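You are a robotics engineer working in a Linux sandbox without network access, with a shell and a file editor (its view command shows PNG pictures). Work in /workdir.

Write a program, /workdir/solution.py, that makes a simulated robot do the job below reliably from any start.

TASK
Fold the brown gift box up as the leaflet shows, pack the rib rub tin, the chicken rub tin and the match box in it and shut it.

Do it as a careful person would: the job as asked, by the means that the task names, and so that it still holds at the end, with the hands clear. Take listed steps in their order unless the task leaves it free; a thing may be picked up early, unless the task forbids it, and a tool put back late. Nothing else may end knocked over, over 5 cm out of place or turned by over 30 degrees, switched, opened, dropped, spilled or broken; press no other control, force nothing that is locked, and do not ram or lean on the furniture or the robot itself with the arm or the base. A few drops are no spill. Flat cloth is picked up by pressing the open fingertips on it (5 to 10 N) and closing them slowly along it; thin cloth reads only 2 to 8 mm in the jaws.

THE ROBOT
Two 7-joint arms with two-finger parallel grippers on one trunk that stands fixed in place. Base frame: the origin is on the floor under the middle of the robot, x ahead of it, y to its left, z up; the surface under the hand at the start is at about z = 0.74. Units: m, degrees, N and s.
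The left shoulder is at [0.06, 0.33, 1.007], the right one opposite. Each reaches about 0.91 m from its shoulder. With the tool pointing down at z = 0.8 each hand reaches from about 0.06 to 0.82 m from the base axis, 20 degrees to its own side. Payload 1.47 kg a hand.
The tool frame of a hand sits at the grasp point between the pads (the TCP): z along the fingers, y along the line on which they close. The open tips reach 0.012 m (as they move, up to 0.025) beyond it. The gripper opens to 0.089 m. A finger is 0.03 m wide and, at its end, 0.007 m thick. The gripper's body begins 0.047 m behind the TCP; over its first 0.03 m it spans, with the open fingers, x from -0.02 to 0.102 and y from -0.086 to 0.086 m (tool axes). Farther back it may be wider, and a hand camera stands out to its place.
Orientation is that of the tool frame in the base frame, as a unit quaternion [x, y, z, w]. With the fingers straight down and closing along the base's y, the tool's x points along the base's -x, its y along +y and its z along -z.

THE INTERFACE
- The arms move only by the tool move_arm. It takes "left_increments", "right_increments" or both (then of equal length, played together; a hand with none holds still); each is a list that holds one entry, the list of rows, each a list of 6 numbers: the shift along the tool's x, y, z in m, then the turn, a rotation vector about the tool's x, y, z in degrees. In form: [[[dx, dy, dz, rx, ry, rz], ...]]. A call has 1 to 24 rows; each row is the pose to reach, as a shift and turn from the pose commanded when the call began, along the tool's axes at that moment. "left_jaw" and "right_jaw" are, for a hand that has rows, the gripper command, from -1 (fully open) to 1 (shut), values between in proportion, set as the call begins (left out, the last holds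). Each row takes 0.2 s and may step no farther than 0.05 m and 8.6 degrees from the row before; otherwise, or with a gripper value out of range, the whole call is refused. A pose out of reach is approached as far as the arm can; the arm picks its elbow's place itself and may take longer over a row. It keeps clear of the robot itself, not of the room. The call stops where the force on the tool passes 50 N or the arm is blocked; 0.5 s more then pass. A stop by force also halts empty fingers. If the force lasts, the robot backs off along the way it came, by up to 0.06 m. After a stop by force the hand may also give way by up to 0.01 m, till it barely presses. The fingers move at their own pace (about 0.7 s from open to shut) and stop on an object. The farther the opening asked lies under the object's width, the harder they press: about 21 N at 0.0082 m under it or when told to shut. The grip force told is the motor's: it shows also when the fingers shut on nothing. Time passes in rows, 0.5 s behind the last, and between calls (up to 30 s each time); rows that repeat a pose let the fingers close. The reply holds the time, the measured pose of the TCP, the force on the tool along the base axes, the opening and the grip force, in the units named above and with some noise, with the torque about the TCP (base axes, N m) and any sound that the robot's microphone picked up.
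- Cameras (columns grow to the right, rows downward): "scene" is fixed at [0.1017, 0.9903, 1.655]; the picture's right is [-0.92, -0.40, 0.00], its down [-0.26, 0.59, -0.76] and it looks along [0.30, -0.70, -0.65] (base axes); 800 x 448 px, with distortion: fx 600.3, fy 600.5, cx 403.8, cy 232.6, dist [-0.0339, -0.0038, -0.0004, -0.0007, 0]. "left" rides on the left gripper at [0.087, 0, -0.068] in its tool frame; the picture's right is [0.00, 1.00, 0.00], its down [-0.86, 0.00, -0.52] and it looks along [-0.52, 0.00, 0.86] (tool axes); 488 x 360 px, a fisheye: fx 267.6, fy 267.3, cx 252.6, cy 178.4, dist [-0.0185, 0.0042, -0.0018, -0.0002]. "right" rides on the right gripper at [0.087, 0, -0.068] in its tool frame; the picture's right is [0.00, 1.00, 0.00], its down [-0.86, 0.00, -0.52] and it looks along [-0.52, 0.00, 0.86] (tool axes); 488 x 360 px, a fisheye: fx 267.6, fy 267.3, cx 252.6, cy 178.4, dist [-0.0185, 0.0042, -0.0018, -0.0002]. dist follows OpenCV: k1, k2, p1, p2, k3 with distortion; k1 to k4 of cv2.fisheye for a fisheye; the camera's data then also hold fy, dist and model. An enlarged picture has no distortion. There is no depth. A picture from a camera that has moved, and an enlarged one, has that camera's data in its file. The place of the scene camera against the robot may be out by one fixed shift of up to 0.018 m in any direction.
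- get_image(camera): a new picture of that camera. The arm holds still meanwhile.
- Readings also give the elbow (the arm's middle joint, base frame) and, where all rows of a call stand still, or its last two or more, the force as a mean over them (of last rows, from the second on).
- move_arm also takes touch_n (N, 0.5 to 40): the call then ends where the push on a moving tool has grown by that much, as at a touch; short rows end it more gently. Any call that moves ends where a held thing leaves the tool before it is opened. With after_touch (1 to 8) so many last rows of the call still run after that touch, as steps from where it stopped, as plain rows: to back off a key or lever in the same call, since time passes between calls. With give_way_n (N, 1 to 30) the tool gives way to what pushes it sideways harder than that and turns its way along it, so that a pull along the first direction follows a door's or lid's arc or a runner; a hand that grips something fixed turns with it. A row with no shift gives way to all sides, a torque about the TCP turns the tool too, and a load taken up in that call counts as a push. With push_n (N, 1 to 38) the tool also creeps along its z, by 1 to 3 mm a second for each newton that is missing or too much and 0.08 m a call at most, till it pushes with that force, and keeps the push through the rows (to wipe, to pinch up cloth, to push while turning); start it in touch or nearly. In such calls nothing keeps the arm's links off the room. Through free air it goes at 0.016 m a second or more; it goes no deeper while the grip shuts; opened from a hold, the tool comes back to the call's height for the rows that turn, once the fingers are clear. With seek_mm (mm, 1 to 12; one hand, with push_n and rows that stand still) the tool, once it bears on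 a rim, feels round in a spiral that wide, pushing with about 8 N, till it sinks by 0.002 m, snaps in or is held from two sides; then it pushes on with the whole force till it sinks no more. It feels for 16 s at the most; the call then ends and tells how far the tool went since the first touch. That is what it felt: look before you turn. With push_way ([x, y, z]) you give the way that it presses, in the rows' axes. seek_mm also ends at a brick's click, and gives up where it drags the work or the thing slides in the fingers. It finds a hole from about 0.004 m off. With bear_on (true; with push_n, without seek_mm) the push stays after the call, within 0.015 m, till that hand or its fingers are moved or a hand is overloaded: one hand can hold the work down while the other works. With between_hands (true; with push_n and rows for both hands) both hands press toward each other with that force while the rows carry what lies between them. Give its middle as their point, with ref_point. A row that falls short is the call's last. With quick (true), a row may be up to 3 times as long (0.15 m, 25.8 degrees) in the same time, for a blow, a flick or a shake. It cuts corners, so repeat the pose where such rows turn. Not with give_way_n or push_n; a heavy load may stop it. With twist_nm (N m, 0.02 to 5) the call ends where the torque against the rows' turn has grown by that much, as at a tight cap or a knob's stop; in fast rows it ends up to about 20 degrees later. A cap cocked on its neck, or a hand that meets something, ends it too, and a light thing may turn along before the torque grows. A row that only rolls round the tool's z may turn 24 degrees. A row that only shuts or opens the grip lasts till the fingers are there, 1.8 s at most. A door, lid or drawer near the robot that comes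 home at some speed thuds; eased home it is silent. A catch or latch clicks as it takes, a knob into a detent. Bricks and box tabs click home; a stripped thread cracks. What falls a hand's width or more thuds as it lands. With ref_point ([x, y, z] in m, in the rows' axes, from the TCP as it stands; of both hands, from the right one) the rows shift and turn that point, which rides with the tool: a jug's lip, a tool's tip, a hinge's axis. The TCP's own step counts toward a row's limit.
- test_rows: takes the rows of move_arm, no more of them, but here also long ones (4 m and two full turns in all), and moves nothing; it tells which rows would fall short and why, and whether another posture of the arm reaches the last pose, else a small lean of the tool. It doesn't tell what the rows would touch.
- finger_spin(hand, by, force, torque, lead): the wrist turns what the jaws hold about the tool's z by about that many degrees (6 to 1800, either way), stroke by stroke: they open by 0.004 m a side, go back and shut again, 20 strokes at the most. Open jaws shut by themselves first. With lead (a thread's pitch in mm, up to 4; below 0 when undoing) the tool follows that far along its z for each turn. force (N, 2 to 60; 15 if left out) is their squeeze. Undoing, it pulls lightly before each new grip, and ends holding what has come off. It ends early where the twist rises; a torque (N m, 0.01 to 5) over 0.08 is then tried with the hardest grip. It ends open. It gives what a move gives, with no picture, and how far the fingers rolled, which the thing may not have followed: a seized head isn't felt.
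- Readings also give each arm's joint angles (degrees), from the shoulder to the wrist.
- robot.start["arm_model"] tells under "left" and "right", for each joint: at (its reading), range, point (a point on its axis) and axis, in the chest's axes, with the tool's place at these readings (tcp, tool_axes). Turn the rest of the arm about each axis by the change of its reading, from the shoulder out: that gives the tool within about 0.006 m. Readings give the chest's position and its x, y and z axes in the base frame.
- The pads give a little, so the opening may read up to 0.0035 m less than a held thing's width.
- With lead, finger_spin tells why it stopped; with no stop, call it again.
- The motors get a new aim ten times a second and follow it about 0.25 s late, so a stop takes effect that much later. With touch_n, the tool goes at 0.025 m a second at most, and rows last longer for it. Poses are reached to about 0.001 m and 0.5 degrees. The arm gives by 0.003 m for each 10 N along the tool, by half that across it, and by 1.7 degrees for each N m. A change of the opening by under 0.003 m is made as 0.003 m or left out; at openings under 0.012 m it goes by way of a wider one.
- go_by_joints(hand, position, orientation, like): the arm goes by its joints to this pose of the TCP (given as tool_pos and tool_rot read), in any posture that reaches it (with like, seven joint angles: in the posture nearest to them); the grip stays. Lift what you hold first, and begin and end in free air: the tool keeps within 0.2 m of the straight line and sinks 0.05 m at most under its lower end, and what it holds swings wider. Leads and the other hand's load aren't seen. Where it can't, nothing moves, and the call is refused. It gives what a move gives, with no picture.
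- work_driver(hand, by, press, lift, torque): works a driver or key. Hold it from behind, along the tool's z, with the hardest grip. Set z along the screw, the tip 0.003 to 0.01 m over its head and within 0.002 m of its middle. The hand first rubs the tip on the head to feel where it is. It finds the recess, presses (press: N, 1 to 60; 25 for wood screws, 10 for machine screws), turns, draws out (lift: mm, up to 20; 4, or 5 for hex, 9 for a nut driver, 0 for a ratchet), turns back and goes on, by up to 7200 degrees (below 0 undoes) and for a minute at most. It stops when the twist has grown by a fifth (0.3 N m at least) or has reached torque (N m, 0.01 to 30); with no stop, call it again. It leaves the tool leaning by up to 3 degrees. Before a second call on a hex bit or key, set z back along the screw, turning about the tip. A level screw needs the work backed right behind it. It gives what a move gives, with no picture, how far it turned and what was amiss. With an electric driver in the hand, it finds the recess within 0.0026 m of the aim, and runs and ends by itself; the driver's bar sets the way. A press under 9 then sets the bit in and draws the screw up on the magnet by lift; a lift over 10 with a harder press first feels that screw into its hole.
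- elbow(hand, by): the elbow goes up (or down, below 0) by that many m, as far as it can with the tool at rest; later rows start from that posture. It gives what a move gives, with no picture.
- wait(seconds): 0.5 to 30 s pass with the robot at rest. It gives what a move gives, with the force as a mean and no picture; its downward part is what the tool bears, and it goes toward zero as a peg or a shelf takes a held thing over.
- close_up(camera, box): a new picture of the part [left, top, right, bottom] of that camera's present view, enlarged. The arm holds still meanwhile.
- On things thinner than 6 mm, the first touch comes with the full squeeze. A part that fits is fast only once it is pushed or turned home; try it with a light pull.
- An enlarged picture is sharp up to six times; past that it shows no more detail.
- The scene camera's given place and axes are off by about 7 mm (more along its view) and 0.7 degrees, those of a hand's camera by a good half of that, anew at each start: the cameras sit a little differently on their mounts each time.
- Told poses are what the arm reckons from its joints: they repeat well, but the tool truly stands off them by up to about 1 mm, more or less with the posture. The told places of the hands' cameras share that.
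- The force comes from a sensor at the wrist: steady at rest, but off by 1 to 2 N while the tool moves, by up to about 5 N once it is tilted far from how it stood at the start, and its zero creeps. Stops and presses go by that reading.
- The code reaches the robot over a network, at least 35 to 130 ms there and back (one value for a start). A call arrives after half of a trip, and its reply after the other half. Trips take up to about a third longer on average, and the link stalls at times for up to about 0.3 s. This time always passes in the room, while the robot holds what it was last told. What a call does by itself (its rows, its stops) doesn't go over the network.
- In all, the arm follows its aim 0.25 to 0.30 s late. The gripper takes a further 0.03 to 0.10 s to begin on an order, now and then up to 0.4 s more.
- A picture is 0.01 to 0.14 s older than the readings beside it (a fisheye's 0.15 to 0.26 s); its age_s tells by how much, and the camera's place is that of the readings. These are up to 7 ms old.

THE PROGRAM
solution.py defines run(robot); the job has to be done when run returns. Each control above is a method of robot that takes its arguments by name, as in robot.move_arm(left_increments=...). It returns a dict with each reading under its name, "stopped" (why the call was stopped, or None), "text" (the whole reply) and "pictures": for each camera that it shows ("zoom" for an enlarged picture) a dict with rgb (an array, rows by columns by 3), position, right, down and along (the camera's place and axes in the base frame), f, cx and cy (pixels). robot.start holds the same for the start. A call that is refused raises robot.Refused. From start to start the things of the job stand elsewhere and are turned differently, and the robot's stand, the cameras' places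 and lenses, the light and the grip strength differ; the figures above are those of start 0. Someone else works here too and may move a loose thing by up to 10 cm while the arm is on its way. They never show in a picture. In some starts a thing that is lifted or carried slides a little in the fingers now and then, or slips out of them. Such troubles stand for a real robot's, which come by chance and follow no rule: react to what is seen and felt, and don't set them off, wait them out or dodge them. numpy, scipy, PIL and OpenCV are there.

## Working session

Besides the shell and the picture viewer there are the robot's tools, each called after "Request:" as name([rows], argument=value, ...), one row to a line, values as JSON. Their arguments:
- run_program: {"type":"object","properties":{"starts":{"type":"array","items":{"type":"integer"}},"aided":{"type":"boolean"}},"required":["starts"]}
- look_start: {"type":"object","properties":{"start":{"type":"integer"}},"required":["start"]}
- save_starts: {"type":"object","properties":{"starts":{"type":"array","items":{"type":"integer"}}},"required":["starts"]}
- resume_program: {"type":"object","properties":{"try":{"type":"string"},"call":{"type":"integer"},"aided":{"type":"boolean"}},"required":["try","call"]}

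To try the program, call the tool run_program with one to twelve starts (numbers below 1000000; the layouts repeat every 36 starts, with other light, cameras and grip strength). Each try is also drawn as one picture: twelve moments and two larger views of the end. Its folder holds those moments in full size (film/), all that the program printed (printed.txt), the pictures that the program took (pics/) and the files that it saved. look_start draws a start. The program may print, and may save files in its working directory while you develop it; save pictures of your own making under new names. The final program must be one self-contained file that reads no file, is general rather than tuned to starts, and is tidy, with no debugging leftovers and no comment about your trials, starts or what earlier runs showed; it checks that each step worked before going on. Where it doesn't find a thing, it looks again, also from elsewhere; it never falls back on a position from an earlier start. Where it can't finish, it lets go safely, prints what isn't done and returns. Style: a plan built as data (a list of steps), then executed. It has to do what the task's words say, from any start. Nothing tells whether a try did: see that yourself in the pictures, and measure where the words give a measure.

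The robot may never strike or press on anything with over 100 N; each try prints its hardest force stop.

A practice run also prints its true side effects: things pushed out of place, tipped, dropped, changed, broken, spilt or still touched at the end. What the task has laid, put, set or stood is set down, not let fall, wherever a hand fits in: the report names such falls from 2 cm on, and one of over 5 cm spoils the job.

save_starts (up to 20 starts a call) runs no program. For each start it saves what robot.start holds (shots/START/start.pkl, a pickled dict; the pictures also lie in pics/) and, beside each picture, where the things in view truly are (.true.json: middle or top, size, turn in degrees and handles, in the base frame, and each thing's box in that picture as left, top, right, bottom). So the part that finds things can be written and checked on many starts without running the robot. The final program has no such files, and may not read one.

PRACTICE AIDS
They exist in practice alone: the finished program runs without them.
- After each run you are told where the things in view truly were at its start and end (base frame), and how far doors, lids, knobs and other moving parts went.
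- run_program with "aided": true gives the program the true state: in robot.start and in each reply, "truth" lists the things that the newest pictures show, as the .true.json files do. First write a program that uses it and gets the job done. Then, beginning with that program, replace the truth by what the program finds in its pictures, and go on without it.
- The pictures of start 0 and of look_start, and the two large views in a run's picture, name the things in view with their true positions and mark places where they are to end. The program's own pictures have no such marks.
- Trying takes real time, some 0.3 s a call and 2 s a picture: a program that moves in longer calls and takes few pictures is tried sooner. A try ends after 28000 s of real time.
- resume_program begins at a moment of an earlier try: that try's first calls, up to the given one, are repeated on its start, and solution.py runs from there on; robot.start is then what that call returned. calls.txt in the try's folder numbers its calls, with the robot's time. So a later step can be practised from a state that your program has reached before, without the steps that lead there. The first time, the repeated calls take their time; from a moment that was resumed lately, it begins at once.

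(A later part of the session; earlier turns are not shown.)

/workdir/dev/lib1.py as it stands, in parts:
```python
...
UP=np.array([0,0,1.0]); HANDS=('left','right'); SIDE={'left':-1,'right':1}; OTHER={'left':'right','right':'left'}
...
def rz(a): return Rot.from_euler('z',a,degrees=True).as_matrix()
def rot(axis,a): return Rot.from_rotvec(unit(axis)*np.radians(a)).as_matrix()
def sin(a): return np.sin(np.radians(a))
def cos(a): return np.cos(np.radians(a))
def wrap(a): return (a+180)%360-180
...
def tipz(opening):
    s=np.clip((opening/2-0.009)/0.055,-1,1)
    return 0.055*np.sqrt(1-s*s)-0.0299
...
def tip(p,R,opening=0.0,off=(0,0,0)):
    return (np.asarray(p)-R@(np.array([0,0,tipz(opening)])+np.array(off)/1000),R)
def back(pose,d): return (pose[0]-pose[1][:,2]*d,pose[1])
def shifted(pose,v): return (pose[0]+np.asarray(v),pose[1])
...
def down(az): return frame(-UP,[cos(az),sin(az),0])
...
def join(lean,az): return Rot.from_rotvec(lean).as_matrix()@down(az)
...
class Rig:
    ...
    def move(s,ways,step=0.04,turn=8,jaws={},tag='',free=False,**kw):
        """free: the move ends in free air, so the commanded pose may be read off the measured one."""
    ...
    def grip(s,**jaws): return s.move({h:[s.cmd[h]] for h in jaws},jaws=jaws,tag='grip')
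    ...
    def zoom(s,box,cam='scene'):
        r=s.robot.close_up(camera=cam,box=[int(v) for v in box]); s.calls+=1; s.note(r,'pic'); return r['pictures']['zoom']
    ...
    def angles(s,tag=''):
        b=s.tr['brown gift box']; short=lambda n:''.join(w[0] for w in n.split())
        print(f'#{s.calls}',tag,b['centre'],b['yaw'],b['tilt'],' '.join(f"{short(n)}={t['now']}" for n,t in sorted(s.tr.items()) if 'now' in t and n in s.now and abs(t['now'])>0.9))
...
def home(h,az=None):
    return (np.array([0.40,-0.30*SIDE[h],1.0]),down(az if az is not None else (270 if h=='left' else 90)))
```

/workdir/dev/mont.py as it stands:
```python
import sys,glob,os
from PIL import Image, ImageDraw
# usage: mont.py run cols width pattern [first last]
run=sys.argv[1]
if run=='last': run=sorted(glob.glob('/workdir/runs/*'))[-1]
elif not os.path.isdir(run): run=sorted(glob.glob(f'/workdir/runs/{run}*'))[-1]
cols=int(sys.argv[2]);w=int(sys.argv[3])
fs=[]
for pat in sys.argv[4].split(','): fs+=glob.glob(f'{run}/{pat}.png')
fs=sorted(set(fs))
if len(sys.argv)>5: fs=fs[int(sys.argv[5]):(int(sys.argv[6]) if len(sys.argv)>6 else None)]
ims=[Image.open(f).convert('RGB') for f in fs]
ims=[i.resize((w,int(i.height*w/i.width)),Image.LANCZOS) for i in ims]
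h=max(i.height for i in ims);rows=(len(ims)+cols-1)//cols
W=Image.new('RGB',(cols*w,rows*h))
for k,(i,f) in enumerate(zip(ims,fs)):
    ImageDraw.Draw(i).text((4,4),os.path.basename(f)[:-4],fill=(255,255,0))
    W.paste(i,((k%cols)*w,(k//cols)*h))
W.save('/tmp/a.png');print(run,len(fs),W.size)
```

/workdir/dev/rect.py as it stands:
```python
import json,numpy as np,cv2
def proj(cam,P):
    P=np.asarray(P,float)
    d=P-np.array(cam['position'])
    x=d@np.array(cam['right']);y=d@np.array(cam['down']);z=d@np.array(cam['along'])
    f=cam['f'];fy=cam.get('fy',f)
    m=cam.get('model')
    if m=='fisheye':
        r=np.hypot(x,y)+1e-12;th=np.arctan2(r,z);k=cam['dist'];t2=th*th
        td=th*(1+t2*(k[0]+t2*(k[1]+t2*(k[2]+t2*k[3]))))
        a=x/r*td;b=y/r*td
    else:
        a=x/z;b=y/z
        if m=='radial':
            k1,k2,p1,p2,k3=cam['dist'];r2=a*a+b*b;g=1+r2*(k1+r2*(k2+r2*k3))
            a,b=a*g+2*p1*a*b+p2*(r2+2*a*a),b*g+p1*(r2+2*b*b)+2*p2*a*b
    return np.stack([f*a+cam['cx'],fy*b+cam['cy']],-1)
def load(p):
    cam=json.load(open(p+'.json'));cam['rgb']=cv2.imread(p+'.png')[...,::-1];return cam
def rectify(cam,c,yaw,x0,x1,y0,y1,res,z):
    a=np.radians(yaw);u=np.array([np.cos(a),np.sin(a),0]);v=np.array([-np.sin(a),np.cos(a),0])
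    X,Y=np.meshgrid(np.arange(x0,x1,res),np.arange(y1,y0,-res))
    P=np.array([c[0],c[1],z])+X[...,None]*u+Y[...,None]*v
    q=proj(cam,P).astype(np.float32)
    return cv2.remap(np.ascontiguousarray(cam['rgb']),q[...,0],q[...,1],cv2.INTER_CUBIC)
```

```bash
cd /workdir; python3 - <<'EOF'
import sys; sys.path.insert(0,'dev')
from rect import *; import glob
print([f[-16:] for f in sorted(glob.glob('runs/00[4-6]*/pics/*.png'))][:40])
EOF
cat > dev/model.py <<'EOF'
# Blank in its own frame (mm): x to the right, y towards the lid, z up. Creases lie at half the card's thickness.
CARD=2.8
def mirrored(half): return half+[(-x,y) for x,y in reversed(half)]
def panels():
    P={'floor':(None,None,None,mirrored([(108.2,-66.5),(108.2,66.5)]))}
    P['front']=('floor',(0,-66.5),(-1,0),mirrored([(0,-129.5),(7,-132.5),(10,-139.5),(104.8,-139.5),(104.8,-66.5)]))
    P['back']=('floor',(0,66.5),(1,0),mirrored([(104.8,66.5),(104.8,139.7)]))
    P['lid']=('back',(0,139.7),(1,0),mirrored([(97,139.7),(97,269)]))
    P['flap']=('lid',(0,269),(1,0),mirrored([(92,269),(92,315),(89.3,325.5),(82,332.8),(72,335.5)]))
    for side,s in SIDE.items():
        put=lambda pts,e=1:[(s*x,e*y) for x,y in pts]
        for wall,e in (('front',-1),('back',1)):
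            P[f'{side} {wall} ear']=(wall,(s*104.8,0),(0,-s),put([(104.8,68.5),(165.5,68.5),(165.5,122),(142,134),(104.8,137)],e))
        P[f'{side} outer']=('floor',(s*108.2,0),(0,-s),put([(108.2,-66.5),(181.3,-66.5),(181.3,66.5),(108.2,66.5)]))
        P[f'{side} top']=(f'{side} outer',(s*181.3,0),(0,-s),put([(181.3,-63),(188.1,-63),(188.1,63),(181.3,63)]))
        P[f'{side} inner']=(f'{side} top',(s*188.1,0),(0,-s),put([(188.1,-63),(260,-61),(260,-48),(263,-46),(263,-24),(260,-22),(260,22),(263,24),(263,46),(260,48),(260,61),(188.1,63)]))
        P[f'{side} wing']=('lid',(s*97,0),(0,-s),put([(97,141),(112,143),(128,150),(143,163),(154,179),(159,195),(159,237),(97,262)]))
    return P
PANELS=panels()
class Blank:
    """Pose of the floor (R, c) and the angle of every crease."""
    def __init__(s,c,R,angles=None): s.c=np.array(c,float); s.R=R; s.a=dict(angles or {})
    def bent(s,**a): return Blank(s.c,s.R,{**s.a,**{k.replace('_',' '):v for k,v in a.items()}})
    def with_(s,a): return Blank(s.c,s.R,{**s.a,**a})
    def moved(s,v): return Blank(s.c+v,s.R,s.a)
    def swung(s,point,axis,a):
        Q=rot(s.R@np.array(axis,float),a); p=s.P(*point); return Blank(p+Q@(s.c-p),Q@s.R,s.a)
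    def frame(s,name):
        if name=='floor': return s.R,s.c
        parent,at,axis,_=PANELS[name]; R,c=s.frame(parent)
        Q=rot([*axis,0],s.a.get(name,0)); p=np.array([*at,CARD/2])/1000
        return R@Q,c+R@(p-Q@p)
    def P(s,x,y,z=CARD/2,on='floor'):
        R,c=s.frame(on); return c+R@np.array([x,y,z])/1000
    def V(s,x,y,z,on='floor'): return s.frame(on)[0]@np.array([x,y,z],float)
    def pinch(s,on,x,y,inward,camera,opening=0.003):
        """Fingertips at (x, y) of a panel, pointing along `inward` in its plane."""
        return tip(s.P(x,y,on=on),frame(s.V(*inward,0,on),s.V(*camera,0,on)),opening)
    @property
    def yaw(s): return np.degrees(np.arctan2(s.R[1,0],s.R[0,0]))
def flat(c,yaw,z=0.74,angles=None): return Blank([c[0],c[1],z],rz(yaw),angles)
TRUE={'front':'front wall','back':'back wall','lid':'lid','flap':'tuck flap'}
for _s in HANDS:
    TRUE.update({f'{_s} front ear':f'{_s} front ear',f'{_s} back ear':f'{_s} back ear',f'{_s} outer':f'{_s} outer wall',f'{_s} top':f'{_s} wall top',f'{_s} inner':f'{_s} inner wall',f'{_s} wing':f'{_s} lid wing'})
def truebox(g):
    b=g.tr['brown gift box']; yaw=b['yaw']
    for a,c in (('left inner wall','right inner wall'),('left outer wall','right outer wall')):
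        if a in g.now and c in g.now:
            d=np.array(g.tr[c]['pivot'])-g.tr[a]['pivot']; yaw=np.degrees(np.arctan2(d[1],d[0])); break
    return flat(b['centre'],yaw,angles={k:g.tr[v]['now'] for k,v in TRUE.items() if v in g.tr})
EOF
cat > dev/clear.py <<'EOF'
exec(open('/workdir/dev/lib1.py').read()); exec(open('/workdir/dev/model.py').read())
def _samples(poly,d=5):
    poly=np.array(poly,float); pts=[]
    for a,b in zip(poly,np.roll(poly,-1,0)):
        n=int(np.linalg.norm(b-a)/2.5)+1; pts+=[a+(b-a)*t for t in np.arange(n)/n]
    c=poly.astype(np.float32)
    pts+=[(x,y) for x in np.arange(poly[:,0].min(),poly[:,0].max(),d) for y in np.arange(poly[:,1].min(),poly[:,1].max(),d) if cv2.pointPolygonTest(c,(float(x),float(y)),False)>0]
    p=np.array(pts); return np.c_[p,np.full(len(p),1.4)]/1000
SAMP={n:_samples(v[3]) for n,v in PANELS.items()}
def parts(o):
    o=o*1000; zt=tipz(o/1000)*1000; L=[]
    for s,nm in ((1,'+'),(-1,'-')):
        L.append(('tip'+nm,'b',(0,s*(o/2+3.15),zt-21),(16,3.15,21)))
        L.append(('tip'+nm,'b',(0,s*(o/2+9.3),zt-26),(8.5,3,18)))
        L.append(('link','c',(0,s*(o/2+8),zt-44),(0,s*(o/2+26),zt-61),7.5))
        L.append(('link','c',(0,s*(o/2+28),zt-63),(0,s*(o/2+31),zt-80),9))
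        L.append(('link','c',(0,s*(o/2+31),zt-80),(0,s*35,-91),9))
        for x in (-9,9): L.append(('link','c',(x,s*(o/2+11),zt-46),(x,s*20,-76),6))
    L+=[('body','b',(0,0,-56),(22,30,9)),('body','b',(0,0,-80),(30,45,15)),('body','b',(0,0,-122),(37,52,28)),('block','b',(-48,0,-125),(12,25,25)),
        ('cam','c',(90,0,-76),(90,0,-76),24),('cam','c',(37,0,-130),(87,0,-78),7),('wrist','c',(0,0,-190),(0,0,-250),47)]
    return L
def sdf(part,q):
    if part[1]=='b':
        d=np.abs(q-part[2])-part[3]; return np.linalg.norm(np.maximum(d,0),axis=1)+np.minimum(d.max(1),0)
    a,b=np.array(part[2],float),np.array(part[3],float); ab=b-a; t=np.clip((q-a)@ab/max(ab@ab,1e-9),0,1)
    return np.linalg.norm(q-a-t[:,None]*ab,axis=1)-part[4]
_S=np.array([v for v in np.ndindex(3,3,3)],float)-1
def skin(o):
    out=[]
    for p in parts(o):
        if p[1]=='b': out.append((p[0],np.array(p[2])+_S*p[3]))
        else:
            u=_S[np.abs(_S).sum(1)>0]; u=u/np.linalg.norm(u,axis=1)[:,None]
            out.append((p[0],np.vstack([np.array(p[2])+(np.array(p[3])-p[2])*t+u*p[4] for t in (0,.5,1)])))
    return out
def clear(B,hands,show=12):
    """hands: {name:(pose,opening)} -> sorted list of (mm, what)"""
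    res={}
    W={n:(lambda R,c:SAMP[n]@R.T+c)(*B.frame(n)) for n in PANELS} if B else {}
    def put(k,d): res[k]=min(res.get(k,1e9),d)
    for h,((p,R),o) in hands.items():
        for n,w in W.items():
            q=(w-p)@R*1000
            if np.linalg.norm(q-[0,0,-100],axis=1).min()>230: continue
            for part in parts(o): put((h[0]+':'+part[0],n),sdf(part,q).min()-1.4)
        for nm,q in skin(o):
            w=q/1000@R.T+p; put((h[0]+':'+nm,'table'),(w[:,2].min()-0.74)*1000)
            for h2,((p2,R2),o2) in hands.items():
                if h2>h:
                    for part in parts(o2): put((h[0]+':'+nm,h2[0]+':'+part[0]),sdf(part,(w-p2)@R2*1000).min())
    return sorted((d,k) for k,d in res.items() if d<show)
def say(tag,B,hands,show=12,skip=()):
    print(tag,'; '.join(f'{a}~{b} {d:.0f}' for d,(a,b) in clear(B,hands,show) if not any(s[0] in a and s[1] in b for s in skip)))
EOF
cat > /tmp/d1.py <<'EOF'
exec(open('/workdir/dev/clear.py').read())
B=flat([0.43,0],-90,angles=dict(front=68,back=68))
def hold(B,h,x=55,slant=25):
    s=SIDE[h]; return B.pinch('front',s*x,-111.5,(-s*sin(slant),cos(slant)),(-s,0))
for lean,fwd in ((35,0),(45,0),(45,10),(35,15)):
  for wall,e in (('back',1),('front',-1)):
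    print('---',lean,fwd,wall)
    for f in (0,45,90,115,140):
        b=B.with_({f'left {wall} ear':f,wall:75})
        on=f'left {wall} ear'
        z=b.V(sin(lean),e*sin(fwd),-cos(lean))
        for cam in ((1,0,1),(-1,0,-1)):
            R=frame(z,b.V(*cam))
            T=b.P(-104.8-40,e*(66.5+28),-12,on)
            say(f'{f} cam{cam[0]}',b,{'left':(tip(T,R),0),'right':(hold(b,'right'),0.003)},skip=[('r:tip','front')])
EOF
python3 /tmp/d1.py | cut -c1-170
```

```text
['ics/000_left.png', 'cs/000_right.png', 'cs/000_scene.png', 'ics/012_zoom.png', 'ics/018_zoom.png', 'ics/022_zoom.png', 'ics/030_zoom.png', 'ics/026_zoom.png', 'ics/029_zoom.png', 'ics/036_zoom.png', 'ics/013_zoom.png', 'ics/022_zoom.png', 'ics/026_zoom.png', 'ics/032_zoom.png']
--- 35 0 back
0 cam1 l:tip+~left back ear -4; l:cam~left wing -4; l:link~left back ear -1; l:tip-~left back ear 3; r:link~front 6
0 cam-1 l:tip-~left back ear -4; l:link~left back ear -1; l:tip+~left back ear 3; r:link~front 6; l:block~left wing 7
45 cam1 l:tip+~left back ear -1; l:tip-~left back ear 2; r:link~front 6; l:body~left wing 9; l:link~left back ear 10
45 cam-1 l:tip-~left back ear -1; l:tip+~left back ear 2; r:link~front 6; l:body~left wing 9; l:link~left back ear 10
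90 cam1 l:tip-~left back ear -1; l:tip+~left back ear -1; r:link~front 6
90 cam-1 l:tip+~left back ear -1; l:tip-~left back ear -1; r:link~front 6
115 cam1 l:tip-~left back ear -0; l:tip+~left back ear 2; r:link~front 6
115 cam-1 l:tip+~left back ear -0; l:tip-~left back ear 2; r:link~front 6
140 cam1 l:tip-~left back ear 2; l:tip+~left back ear 5; r:link~front 6; l:body~left wing 8; l:link~left wing 12
140 cam-1 l:tip+~left back ear 2; l:tip-~left back ear 5; r:link~front 6; l:body~left wing 8; l:link~left wing 12
--- 35 0 front
0 cam1 l:tip-~left front ear -4; l:link~left front ear -1; l:tip+~left front ear 3; r:link~front 6
0 cam-1 l:tip+~left front ear -4; l:link~left front ear -1; l:tip-~left front ear 3; r:link~front 6
45 cam1 l:tip-~left front ear -2; l:tip+~left front ear 2; r:link~front 6; l:link~left front ear 10
45 cam-1 l:tip+~left front ear -2; l:tip-~left front ear 2; r:link~front 6; l:link~left front ear 10
90 cam1 l:tip-~left front ear -1; l:tip+~left front ear 0; r:link~front 6
90 cam-1 l:tip+~left front ear -1; l:tip-~left front ear 0; r:link~front 6
115 cam1 l:tip+~left front ear 0; l:tip-~left front ear 2; r:link~front 6
115 cam-1 l:tip-~left front ear 0; l:tip+~left front ear 2; r:link~front 6
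140 cam1 l:tip+~left front ear 2; l:tip-~left front ear 6; r:link~front 6
140 cam-1 l:tip-~left front ear 2; l:tip+~left front ear 6; r:link~front 6
--- 45 0 back
0 cam1 l:tip+~left back ear -4; l:cam~left wing -4; l:link~left back ear 2; l:tip-~left back ear 3; r:link~front 6
0 cam-1 l:tip-~left back ear -4; l:link~left back ear 2; l:tip+~left back ear 3; r:link~front 6; l:cam~table 8
45 cam1 l:tip+~left back ear -0; l:tip-~left back ear 3; r:link~front 6
45 cam-1 l:tip-~left back ear -0; l:tip+~left back ear 3; r:link~front 6
90 cam1 l:tip+~left back ear 1; l:tip-~left back ear 1; r:link~front 6
90 cam-1 l:tip-~left back ear 1; l:tip+~left back ear 1; r:link~front 6
115 cam1 l:tip-~left back ear 1; l:tip+~left back ear 4; r:link~front 6
115 cam-1 l:tip+~left back ear 1; l:tip-~left back ear 4; r:link~front 6
140 cam1 l:tip-~left back ear 3; r:link~front 6; l:tip+~left back ear 7; l:body~left wing 7; l:link~left wing 10
140 cam-1 l:tip+~left back ear 3; r:link~front 6; l:tip-~left back ear 7; l:body~left wing 7; l:link~left wing 10
--- 45 0 front
0 cam1 l:tip-~left front ear -4; l:link~left front ear 2; l:tip+~left front ear 3; r:link~front 6
0 cam-1 l:tip+~left front ear -4; l:link~left front ear 2; l:tip-~left front ear 3; r:link~front 6; l:cam~table 8
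45 cam1 l:tip-~left front ear -1; l:tip+~left front ear 3; r:link~front 6
45 cam-1 l:tip+~left front ear -1; l:tip-~left front ear 3; r:link~front 6
90 cam1 l:tip+~left front ear 1; l:tip-~left front ear 2; r:link~front 6
90 cam-1 l:tip-~left front ear 1; l:tip+~left front ear 2; r:link~front 6
115 cam1 l:tip+~left front ear 1; l:tip-~left front ear 4; r:link~front 6
115 cam-1 l:tip-~left front ear 1; l:tip+~left front ear 4; r:link~front 6
140 cam1 l:tip+~left front ear 2; r:link~front 6; l:tip-~left front ear 7
140 cam-1 l:tip-~left front ear 2; r:link~front 6; l:tip+~left front ear 7
--- 45 10 back
0 cam1 l:tip+~left back ear -4; l:tip-~left back ear -2; l:link~left back ear 4; r:link~front 6
0 cam-1 l:tip-~left back ear -4; l:tip+~left back ear -2; l:link~left back ear 4; r:link~front 6; l:cam~table 7; l:cam~left inner 11
45 cam1 l:tip+~left back ear -1; l:tip-~left back ear 3; r:link~front 6
45 cam-1 l:tip-~left back ear -1; l:tip+~left back ear 3; r:link~front 6
90 cam1 l:tip+~left back ear 0; l:tip-~left back ear 2; r:link~front 6
90 cam-1 l:tip-~left back ear 0; l:tip+~left back ear 2; r:link~front 6
115 cam1 l:tip-~left back ear 2; l:tip+~left back ear 4; r:link~front 6
115 cam-1 l:tip+~left back ear 2; l:tip-~left back ear 4; r:link~front 6
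140 cam1 l:tip-~left back ear 3; r:link~front 6; l:tip+~left back ear 7
140 cam-1 l:tip+~left back ear 3; r:link~front 6; l:tip-~left back ear 7
--- 45 10 front
0 cam1 l:tip-~left front ear -4; l:tip+~left front ear -2; l:link~left front ear 4; r:link~front 6
0 cam-1 l:tip+~left front ear -4; l:tip-~left front ear -2; l:link~left front ear 4; r:link~front 6; l:cam~table 7; l:cam~left inner 11
45 cam1 l:tip-~left front ear -1; l:tip+~left front ear 2; r:link~front 6
45 cam-1 l:tip+~left front ear -1; l:tip-~left front ear 2; r:link~front 6
90 cam1 l:tip+~left front ear 1; l:tip-~left front ear 1; r:link~front 6
90 cam-1 l:tip-~left front ear 1; l:tip+~left front ear 1; r:link~front 6
115 cam1 l:tip+~left front ear 2; l:tip-~left front ear 4; r:link~front 6
115 cam-1 l:tip-~left front ear 2; l:tip+~left front ear 4; r:link~front 6
140 cam1 l:tip+~left front ear 3; r:link~front 6; l:tip-~left front ear 7
140 cam-1 l:tip-~left front ear 3; r:link~front 6; l:tip+~left front ear 7
--- 35 15 back
0 cam1 l:tip+~left back ear -5; l:tip-~left back ear -4; l:link~left back ear -0; r:link~front 6
0 cam-1 l:tip-~left back ear -5; l:tip+~left back ear -4; l:link~left back ear -0; r:link~front 6
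45 cam1 l:tip+~left back ear -1; l:tip-~left back ear 2; r:link~front 6; l:link~left back ear 7
45 cam-1 l:tip-~left back ear -1; l:tip+~left back ear 2; r:link~front 6; l:link~left back ear 7
90 cam1 l:tip+~left back ear -1; l:tip-~left back ear -1; r:link~front 6
90 cam-1 l:tip-~left back ear -1; l:tip+~left back ear -1; r:link~front 6
115 cam1 l:tip-~left back ear 1; l:tip+~left back ear 1; r:link~front 6
115 cam-1 l:tip+~left back ear 1; l:tip-~left back ear 1; r:link~front 6
140 cam1 l:tip-~left back ear 2; l:tip+~left back ear 5; r:link~front 6
140 cam-1 l:tip+~left back ear 2; l:tip-~left back ear 5; r:link~front 6
--- 35 15 front
0 cam1 l:tip-~left front ear -4; l:tip+~left front ear -4; l:link~left front ear -0; r:link~front 6
0 cam-1 l:tip+~left front ear -4; l:tip-~left front ear -4; l:link~left front ear -0; r:link~front 6
45 cam1 l:tip-~left front ear -2; l:tip+~left front ear 2; r:link~front 6; l:link~left front ear 7
45 cam-1 l:tip+~left front ear -2; l:tip-~left front ear 2; r:link~front 6; l:link~left front ear 7
90 cam1 l:tip-~left front ear -2; l:tip+~left front ear 0; r:link~front 6
90 cam-1 l:tip+~left front ear -2; l:tip-~left front ear 0; r:link~front 6
115 cam1 l:tip+~left front ear 0; l:tip-~left front ear 2; r:link~front 6
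115 cam-1 l:tip-~left front ear 0; l:tip+~left front ear 2; r:link~front 6
140 cam1 l:tip+~left front ear 2; l:tip-~left front ear 5; r:link~front 6
140 cam-1 l:tip-~left front ear 2; l:tip+~left front ear 5; r:link~front 6
```

```bash
cd /workdir; cat > dev/s2.py <<'EOF'
REST=68
def lowest(B): return min(B.P(x,y,0,on=n)[2] for n,v in PANELS.items() for x,y in v[3])
def grounded(B,z=0.74): return B.moved(UP*(z-lowest(B)))
def holding(B,h,x=55,slant=28):
    s=SIDE[h]; return B.pinch('front',s*x,-114.5,(-s*sin(slant),cos(slant)),(-s,0))
def steps(a,b,d): return np.linspace(a,b,int(np.ceil(abs(b-a)/d))+1)[1:]
def stroke(g,B,shift,turn):
    m=B.P(0,30,0)
    def pair(t,z):
        u=rz(turn*(t-0.5))@np.array([0,1.,0]); c=m+shift*t+UP*z
        return {h:tip(c-SIDE[h]*0.11*u,rot([1,0,0],SIDE[h]*15)@down(0)) for h in HANDS}
    ways=lambda L:{h:[w[h] for w in L] for h in HANDS}
    g.move(ways([pair(0,0.05)]),jaws=dict(left=0,right=0),tag='above',free=True)
    g.move(ways([pair(0,0.007)]),step=0.025,tag='near')
    g.move(ways([pair(0,0.007)]*5),push_n=8,push_way=-UP,tag='press')
    dz={h:g.cmd[h][0]-pair(0,0.007)[h][0] for h in HANDS}
    n=int(np.clip(np.ceil((np.linalg.norm(shift)+0.11*abs(np.radians(turn)))/0.008),2,24))
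    g.move(ways([{h:shifted(w,dz[h]) for h,w in pair(t,0.007).items()} for t in np.linspace(0,1,n+1)[1:]]),push_n=8,push_way=-UP,tag='drag')
    g.move(ways([pair(1,0.05)]),step=0.02,tag='up',free=True)
def drag(g,goal):
    for i in range(8):
        B=truebox(g); g.angles('drag')
        turn=wrap(goal.yaw-B.yaw); shift=goal.P(0,30,0)-B.P(0,30,0)
        if abs(turn)<2 and abs(shift[0])<0.005 and abs(shift[1])<0.015: return
        stroke(g,B,shift/0.78,np.clip(turn/0.52,-64,64))
def hold_floor(g,B,h,x,y,force=20):
    R=rot(B.V(0,1,0),SIDE[h]*25)@frame(-UP,B.V(SIDE[h]*-1,0,0))
    P=lambda z:tip(B.P(x,y,z),R,0.05)
    g.move({h:[P(60),P(14)]},jaws={h:0.05},tag='to floor')
    g.move({h:[P(12)]*8},push_n=force,push_way=-UP,bear_on=True,tag='hold')
def front_wall(g):
    B=truebox(g)
    W=lambda a:B.bent(front=a).pinch('front',50,-111.5,(0,1),(-1,0))
    hook=shifted(W(45),B.V(0,-0.012,-0.033))
    g.move({'right':[shifted(g.cmd['right'],UP*0.05),shifted(back(hook,0.05),UP*0.05),back(hook,0.04)]},jaws=dict(right=0.04),tag='pre hook')
    hold_floor(g,B,'left',-30,-10)
    g.move({'right':[hook]},step=0.015,tag='hook')
    g.move({'right':[W(45)]},step=0.006,tag='lift')
    g.grip(right=0); g.angles('pinched')
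    g.move({'left':[back(g.cmd['left'],0.1),home('left')]},tag='away',free=True)
    g.move({'right':[W(a) for a in [*steps(45,131,6),131,*steps(131,REST,7)]]},tag='fold front')
    g.grip(right=0.02); g.angles('front')
    B=truebox(g).bent(front=REST)
    g.move({'right':[holding(B,'right')]},free=True,tag='reseat'); g.grip(right=0); g.angles('reseat')
def back_wall(g):
    B=truebox(g).bent(front=REST); goal=flat([0.5,0],-90)
    def state(roll,pitch,back,lid,front,go):
        F=flat(B.c+(goal.c-B.c)*go,B.yaw+(goal.yaw-B.yaw)*go,angles=dict(front=REST+front,back=back,lid=lid))
        return grounded(F.swung((0,-66.5,0),(0,1,0),roll).swung((0,-66.5,0),(1,0,0),-pitch))
    def path(keys,n): return [state(*(np.array(a)+(np.array(b)-a)*t)) for a,b,k in zip(keys,keys[1:],n) for t in np.linspace(0,1,k+1)[1:]]
    wing=lambda S:S.pinch('left wing',-132,210,(1,0),(0,1))
    K0=(15,10,0,0,0,0); H=state(*K0)
    g.move({'right':[holding(S,'right') for S in path([(0,)*6,K0],[8])]},tag='lift blank'); g.angles('lifted')
    print(np.round(H.P(-128,205,on='left wing'),3),g.tr['left lid wing']['centre'])
    g.move({'left':[shifted(back(wing(H),0.09),UP*0.06),back(wing(H),0.06)]},jaws=dict(left=0.05),tag='to wing',free=True)
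    g.move({'left':[wing(H)]},step=0.02,tag='onto wing'); g.grip(left=0); g.angles('wing')
    for keys,n in (([K0,(8,14,40,8,10,0),(0,0,70,0,0,0.3)],[10,8]),([(0,0,70,0,0,0.3),(0,0,131,-12,0,1)],[12]),([(0,0,131,-12,0,1),(0,0,REST,0,0,1)],[10])):
        L=path(keys,n); g.verbose=1
        g.move({'left':[wing(S) for S in L],'right':[holding(S,'right') for S in L]},tag='fold back'); g.angles(); g.verbose=0
    g.grip(left=0.05)
    g.move({'left':[back(g.cmd['left'],0.08)]},free=True,tag='off wing'); g.angles('back')
def ears(g,h):
    s=SIDE[h]; B=truebox(g)
    for wall,e in (('back',1),('front',-1)):
        on=f'{h} {wall} ear'
        R=frame(B.V(-s*sin(45),e*sin(10),-cos(45)),B.V(-s,0,1))
        def at(f,r=42,n=-10,w=0): return tip(B.with_({on:f,wall:B.a[wall]+w}).P(s*(104.8+r),e*(66.5+32),n,on),R)
        start=at(0,n=-22)
        g.move({h:[back(start,0.07),start]},jaws={h:0},tag='to ear',free=True)
        lean=lambda f:0 if wall=='front' else 10*sin(min(f*2,180))
        g.move({h:[at(f,w=lean(f)) for f in np.linspace(0,140,13)]},tag='ear'); g.angles('ear in')
        g.move({h:[at(f,n=-14) for f in np.linspace(140,50,7)[1:]]+[back(at(50,n=-14),0.08)]},tag='ear back'); g.angles('ear')
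def let_go(g,h):
    g.grip(**{h:0.03}); g.move({h:[back(g.cmd[h],0.06),shifted(back(g.cmd[h],0.12),[0,-SIDE[h]*0.1,0])]},free=True,tag='let go')
def take_hold(g,h):
    B=truebox(g); P=holding(B,h)
    g.move({h:[shifted(back(P,0.12),[0,-SIDE[h]*0.1,0]),back(P,0.06)]},jaws={h:0.03},tag='to hold',free=True)
    g.move({h:[P]},step=0.02,tag='onto hold'); g.grip(**{h:0}); g.angles('held')
def side_wall(g,h):
    s=SIDE[h]; o=OTHER[h]; B=truebox(g); B=B.bent(front=np.round(B.a['front']))
    def finger(X,z,lean,opening=0.0):
        """The inner finger's pad edge at (X, z)."""
        R=rot(B.V(0,1,0),s*lean)@rot(B.V(1,0,0),25)@frame(-UP,B.V(0,1,0))
        inward=np.sign(R[:,1]@B.V(-s,0,0))
        return tip(B.P(s*X,10,z),R,opening,(0,inward*opening*500,0))
    rolled=lambda a:holding(B.swung((-s*108.2,0,0),(0,1,0),-s*a).bent(front=B.a['front']+0.8*a),o)
    start=finger(236,13,50)
    g.move({h:[shifted(back(start,0.1),B.V(s*0.04,0,0.02)),shifted(start,B.V(s*0.055,0,0.004))],o:[rolled(5),rolled(11)]},jaws={h:0},tag='roll',free=True); g.angles('rolled')
    g.move({h:[start]},step=0.02,tag='under')
    g.move({o:[rolled(5),rolled(0)]},step=0.01,tag='unroll'); g.angles('on finger')
    arc=[finger(108.2+r*cos(a)+8*sin(a),1.4+r*sin(a)-8*cos(a),l) for a,r,l in zip(np.linspace(15,95,12),np.linspace(128,118,12),np.linspace(50,35,12))]
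    g.move({h:arc[:6]},tag='raise'); g.angles('raise')
    g.move({h:arc[6:]},tag='raise'); g.angles('raised'); g.verbose=1
    g.zoom([300,120,540,300])
    for X,z,lean,op in ((78,125,25,0.08),(62,105,15,0.08),(55,82,5,0.08),(55,50,0,0.08),(70,45,0,0.045),(70,32,0,0.045),(100,32,0,0.01)):
        g.move({h:[finger(X,z,lean,op)]},step=0.008,jaws={h:op if op>0.02 else 0},tag='roll'); g.angles(f'{X},{z}')
    g.zoom([300,120,540,300])
    g.grip(**{h:0.04}); g.angles('open'); g.verbose=0
    g.move({h:[back(g.cmd[h],0.08),home(h)]},free=True,tag='off'); g.angles('side')
def run(robot):
    g=Rig(robot)
    g.move({h:[(g.cmd[h][0]*[1,0,1]+[0,-0.2*SIDE[h],0],g.cmd[h][1]),(np.array([0.45,-0.2*SIDE[h],0.9]),down(0))] for h in HANDS},free=True)
    drag(g,flat([0.315+0.1095,0],-90))
    front_wall(g)
    back_wall(g)
    ears(g,'left')
    let_go(g,'right'); take_hold(g,'left')
    ears(g,'right')
    g.zoom([300,120,540,300])
EOF
cat dev/lib1.py dev/model.py dev/s2.py > solution.py; cat > /tmp/d2.py <<'EOF'
exec(open('/workdir/dev/clear.py').read()); exec(open('/workdir/dev/s2.py').read())
B=flat([0.5,0],-90,angles={'front':68,'back':68,'right front ear':75,'right back ear':75,'left front ear':75,'left back ear':75})
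s=1
def finger(X,z,lean,opening=0.0):
    R=rot(B.V(0,1,0),s*lean)@rot(B.V(1,0,0),25)@frame(-UP,B.V(0,1,0))
    inward=np.sign(R[:,1]@B.V(-s,0,0))
    return tip(B.P(s*X,10,z),R,opening,(0,inward*opening*500,0))
H=(holding(B,'left'),0.003)
sk=[('l:','front')]
say('start',B.with_({'right outer':14}),{'right':(finger(236,13,50),0),'left':H},skip=sk)
b=B.with_({'right outer':90,'right front ear':90,'right back ear':90,'back':80})
say('up',b,{'right':(finger(108,118,35),0),'left':H},skip=sk)
for (X,z,lean,op),p in zip(((78,125,25,0.08),(62,105,15,0.08),(55,82,5,0.08),(55,50,0,0.08),(70,45,0,0.045),(70,32,0,0.045),(100,32,0,0.01)),(40,65,92,125,138,148,180)):
    say(f'{X},{z}',b.with_({'right top':p/2,'right inner':p/2}),{'right':(finger(X,z,lean,op),op),'left':H},skip=sk)
EOF
python3 /tmp/d2.py
```

```text
start r:tip-~right inner -4; r:link~right inner 0; r:tip+~table 4; r:tip+~right inner 5; r:tip-~table 9
up r:tip-~right inner -3; r:tip+~right inner -3; r:link~right inner 5
78,125 r:tip-~right inner -2
62,105 r:tip-~right inner -3
55,82 r:tip-~right inner -3
55,50 r:tip-~right inner -1
70,45 r:tip-~right inner -2; r:tip+~right outer 5; r:tip+~right top 5; r:tip+~right back ear 9; r:link~right top 9; r:link~right outer 9; r:tip+~right inner 12; r:tip+~right front ear 12
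70,32 r:tip-~right inner -1; r:tip+~right top 5; r:tip+~right outer 5; r:link~right outer 6; r:link~right top 6; r:body~right front ear 9; r:tip+~right back ear 9; r:body~right inner 9; r:body~right top 9; r:tip+~right front ear 9; r:body~right outer 11; r:tip+~right inner 12
100,32 r:tip-~right inner -0; r:tip-~right top -0; r:tip+~right outer 0; r:tip+~right top 0; r:link~right inner 1; r:link~right top 1; r:link~right outer 1; r:tip-~right back ear 3; r:tip+~right back ear 4; r:tip-~right front ear 5; r:tip+~right front ear 5; r:tip-~right outer 7; r:tip+~right inner 7; r:body~right front ear 10; r:link~right front ear 11
```

Request:
run_program(starts=[12], aided=true)

```text
start 12: the program ran to its end; ended at 113 s after 52 calls; force stops 0; side effects: none; picture: runs/021_start12/film.png
truly, at the start (base frame, m): brown gift box middle [0.487, -0.042, 0.741], turned -94.0 degrees; rib rub tin middle [0.479, -0.463, 0.748], turned 100.0 degrees; brown gift box inside top [0.491, -0.043, 0.743], turned -94.0 degrees; chicken rub tin middle [0.592, -0.363, 0.748], turned 80.0 degrees; match box middle [0.486, 0.392, 0.748], turned 79.0 degrees; brown gift box left outer wall middle [0.498, 0.102, 0.741], turned to 0.0 degrees (shut 90.0, open 0.0); brown gift box left front ear middle [0.396, 0.1, 0.741], turned to -0.0 degrees (shut 90.0, open 0.0); brown gift box left wall top middle [0.501, 0.142, 0.741], turned to 0.0 degrees (shut 90.0, open 0.0); brown gift box left inner wall middle [0.504, 0.181, 0.741], turned to 0.0 degrees (shut 90.0, open 0.0); brown gift box left back ear middle [0.599, 0.084, 0.741], turned to 0.0 degrees (shut 90.0, open 0.0); brown gift box front wall middle [0.384, -0.034, 0.741], turned to 0.0 degrees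 (shut 90.0, open 0.0); brown gift box back wall middle [0.59, -0.05, 0.741], turned to -0.0 degrees (shut 90.0, open 0.0); brown gift box right inner wall middle [0.47, -0.266, 0.741], turned to 0.0 degrees (shut 90.0, open 0.0); brown gift box right front ear middle [0.375, -0.169, 0.741], turned to -0.0 degrees (shut 90.0, open 0.0); brown gift box left lid wing middle [0.701, 0.066, 0.741], turned to 0.0 degrees (shut 90.0, open 0.0); brown gift box right wall top middle [0.473, -0.227, 0.741], turned to 0.0 degrees (shut 90.0, open 0.0)
truly, at the end (base frame, m): brown gift box middle [0.522, 0.057, 0.775], turned -90.0 degrees; rib rub tin middle [0.479, -0.463, 0.748], turned 100.0 degrees; brown gift box inside top [0.526, 0.057, 0.774], turned -90.0 degrees; chicken rub tin middle [0.592, -0.363, 0.748], turned 80.0 degrees; match box middle [0.486, 0.392, 0.748], turned 79.0 degrees; brown gift box left front ear middle [0.489, 0.173, 0.846], turned to 68.3 degrees (shut 90.0, open 0.0); brown gift box right inner wall middle [0.521, -0.167, 0.775], turned to -0.1 degrees (shut 90.0, open 0.0); brown gift box front wall middle [0.461, 0.057, 0.844], turned to 54.3 degrees (shut 90.0, open 0.0); brown gift box right wall top middle [0.521, -0.128, 0.775], turned to -0.3 degrees (shut 90.0, open 0.0); brown gift box right front ear middle [0.461, -0.078, 0.843], turned to 1.4 degrees (shut 90.0, open 0.0); brown gift box left outer wall middle [0.522, 0.202, 0.775], turned to 0.0 degrees (shut 90.0, open 0.0); brown gift box left wall top middle [0.523, 0.242, 0.775], turned to 0.2 degrees (shut 90.0, open 0.0); brown gift box right outer wall middle [0.521, -0.088, 0.775], turned to 0.0 degrees (shut 90.0, open 0.0); brown gift box left inner wall middle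 [0.523, 0.281, 0.775], turned to -0.0 degrees (shut 90.0, open 0.0); brown gift box right back ear middle [0.614, -0.079, 0.742], turned to -0.4 degrees (shut 90.0, open 0.0); brown gift box left back ear middle [0.615, 0.192, 0.742], turned to -0.2 degrees (shut 90.0, open 0.0)
truly, parts that move: brown gift box left outer wall turns from 90 (shut) to 0 (open) degrees: 0 at the start, 0 to 0.5 on the way, 0 at the end; brown gift box left front ear turns from 90 (shut) to 0 (open) degrees: -0 at the start, -0 to 135.6 on the way, 68.3 at the end; brown gift box left wall top turns from 90 (shut) to 0 (open) degrees: 0 at the start, 0 to 0.2 on the way, 0.2 at the end; brown gift box left inner wall turns from 90 (shut) to 0 (open) degrees: 0 at the start, 0 to 0 on the way, -0 at the end; brown gift box left back ear turns from 90 (shut) to 0 (open) degrees: 0 at the start, -0.9 to 0.1 on the way, -0.2 at the end; brown gift box front wall turns from 90 (shut) to 0 (open) degrees: 0 at the start, 0 to 73.4 on the way, 54.3 at the end; brown gift box back wall turns from 90 (shut) to 0 (open) degrees: -0 at the start, -0 to 67.5 on the way, 30.2 at the end; brown gift box right inner wall turns from 90 (shut) to 0 (open) degrees: 0 at the start, -0.1 to 0 on the way, -0.1 at the end
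(left hand): the held thing left the tool; the commanded pose is now
#23 front [0.432, -0.003, 0.742] -89.0 0 fw=63.1
#25 reseat [0.435, -0.003, 0.742] -89.0 0 fw=66.7
#26 lifted [0.435, 0.002, 0.82] -88.0 18 fw=65.7
[0.634 0.136 0.821] [0.632, 0.125, 0.742]
#29 wing [0.435, 0.002, 0.821] -88.0 18 fw=66.6
#30[fold back] l err=[ 1.7  2.8 -0.1] 0.8 F=[3.4 1.  1.6] o=3.2 [ -39   47   36  110   67   74 -125]
#30[fold back] r err=[-2.1  0.7  3.4] 1.3 F=[-5.5 -2.1  0.9] o=3.2 [-91 -21 111 159 -64 -41  -4]
#30  [0.45, 0.001, 0.743] -87.0 2 bw=58.6 fw=71.0 l=10.3
#31[fold back] l err=[-1.6 -2.   2.1] 0.6 F=[-1.4 -4.7  5.5] o=3.2 [ -63   54   56  128   53   59 -176]
#31[fold back] r err=[0.5 1.1 3.6] 1.5 F=[-1.9  1.   1.4] o=2.9 [-101  -26  117  149  -69  -43    4]
#31  [0.501, 0.002, 0.742] -89.0 0 fw=67.8 l=-9.5 rlw=1.3
#32[fold back] l err=[-0.3 -0.4  0. ] 0.7 F=[-0.1 -2.3  3.2] o=2.9 [ -43   61   47   97   54   68 -113]
#32[fold back] r err=[-0.2  1.3  2.8] 1.0 F=[-1.   0.5  0. ] o=3.2 [-101  -27  117  149  -68  -43    3]
#32  [0.5, 0.002, 0.742] -89.0 0 bw=67.5 fw=67.6 llw=-1.0
#34 back [0.502, 0.002, 0.742] -89.0 0 bw=56.1 fw=67.1 llw=1.2
#36 ear in [0.502, 0.001, 0.742] -90.0 0 bw=19.9 fw=66.8 llw=1.2
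#37 ear [0.502, 0.001, 0.742] -90.0 0 fw=66.8 llw=1.2
#39 ear in [0.502, 0.002, 0.742] -89.0 0 bw=23.5 fw=66.6 lfe=135.6
#40 ear [0.502, 0.002, 0.742] -89.0 0 fw=66.7 lfe=68.6
#43[to hold] l err=[ 12.4 131.4  32.4] 14.9 F=[-0.5 -0.7  0.1] o=30.0 [ -36  -47   45  170   85   61 -148]
   >> to hold ["left hand out of reach, approached as far as the arm can: row 5 (row 5: the arm would meet the robot's body; short by 0.022 m and 7.0 degrees)"]
#44[onto hold] l err=[ -0.4 125.   29.3] 15.1 F=[-0.9 -0.7  0.2] o=30.0 [ -36  -26   56  164   99   43 -159]
#45[grip] l err=[ -0.6 125.   29.2] 15.1 F=[-0.8 -0.7  0. ] o=0.0 [ -36  -26   56  164   99   43 -159]
#45 held [0.489, -0.01, 0.769] -88.0 24 fw=54.3 lfe=68.5
#46[to ear] r err=[ 4.2 -4.7 18.1] 1.3 F=[ -5.9 -11.3  21.5] o=0.0 [-160  -67  140   83  -88  -77   34]
#47[ear] r err=[1.1 2.8 5.7] 0.9 F=[ 0.3 -0.2 -0.2] o=0.0 [-148  -56  138   95  -87  -73   36]
#47 ear in [0.487, 0.004, 0.771] -88.0 26 bw=26.2 lfe=68.4 rlw=1.1
#48[ear back] r err=[0.8 3.  6.3] 1.0 F=[ 0.5  0.  -0.3] o=0.0 [-158  -54  133   95  -95  -83   32]
#48 ear [0.487, 0.004, 0.771] -88.0 26 fw=54.3 lfe=68.4 rlw=1.1
#50 ear in [0.52, 0.059, 0.775] -91.0 30 bw=30.2 fw=54.3 lfe=68.4 rfe=1.4
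#51 ear [0.522, 0.057, 0.775] -90.0 30 fw=54.3 lfe=68.3 rfe=1.4
```

```bash
cd /workdir; head -c 1500 runs/021_start12/printed.txt; python3 dev/mont.py 021 3 500 'film/*' 3 12
```

```text
#2 drag [0.487, -0.042, 0.741] -94.0 0 
#7[up] l err=[-1.  -8.7 -3.9] 0.3 F=[-0.4 -0.5 -0.4] o=0.0 [  4   5  22 143  25  28   4]
#7 drag [0.431, -0.002, 0.742] -89.0 0 
#12 drag [0.428, -0.001, 0.741] -90.0 0 
#18 pinched [0.433, -0.001, 0.741] -88.0 0 fw=42.3
#19[away] l err=[  17.2 -229.1 -172.1] 25.0 F=[-0.5 -0.7 -0.4] o=48.8 [-10   4  40 143  43  27 -97]in row 3 (left hand): the held thing left the tool; the commanded pose is now
#23 front [0.432, -0.003, 0.742] -89.0 0 fw=63.1
#25 reseat [0.435, -0.003, 0.742] -89.0 0 fw=66.7
#26 lifted [0.435, 0.002, 0.82] -88.0 18 fw=65.7
[0.634 0.136 0.821] [0.632, 0.125, 0.742]
#29 wing [0.435, 0.002, 0.821] -88.0 18 fw=66.6
#30[fold back] l err=[ 1.7  2.8 -0.1] 0.8 F=[3.4 1.  1.6] o=3.2 [ -39   47   36  110   67   74 -125]
#30[fold back] r err=[-2.1  0.7  3.4] 1.3 F=[-5.5 -2.1  0.9] o=3.2 [-91 -21 111 159 -64 -41  -4]
#30  [0.45, 0.001, 0.743] -87.0 2 bw=58.6 fw=71.0 l=10.3
#31[fold back] l err=[-1.6 -2.   2.1] 0.6 F=[-1.4 -4.7  5.5] o=3.2 [ -63   54   56  128   53   59 -176]
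#31[fold back] r err=[0.5 1.1 3.6] 1.5 F=[-1.9  1.   1.4] o=2.9 [-101  -26  117  149  -69  -43    4]
#31  [0.501, 0.002, 0.742] -89.0 0 fw=67.8 l=-9.5 rlw=1.3
#32[fold back] l err=[-0.3 -0.4  0. ] 0.7 F=[-0.1 -2.3  3.2] o=2.9 [ -43   61   47   97   54   68 -113]
#32[fold back] r err=[-0.2  1.3  2.8] 1.0 F=[-1.   0.5  0. ] o=3.2 [-101  -27  117  149  -68  -43    3]
#32  [0.5, 0.002, 0.742] -89.0 0 bw=67.5 fw=67.6 llw=-1.0
#34 back [0.502, 0.002, 0.742] -89.0 0 b/workdir/runs/021_start12 9 (1500, 936)
```

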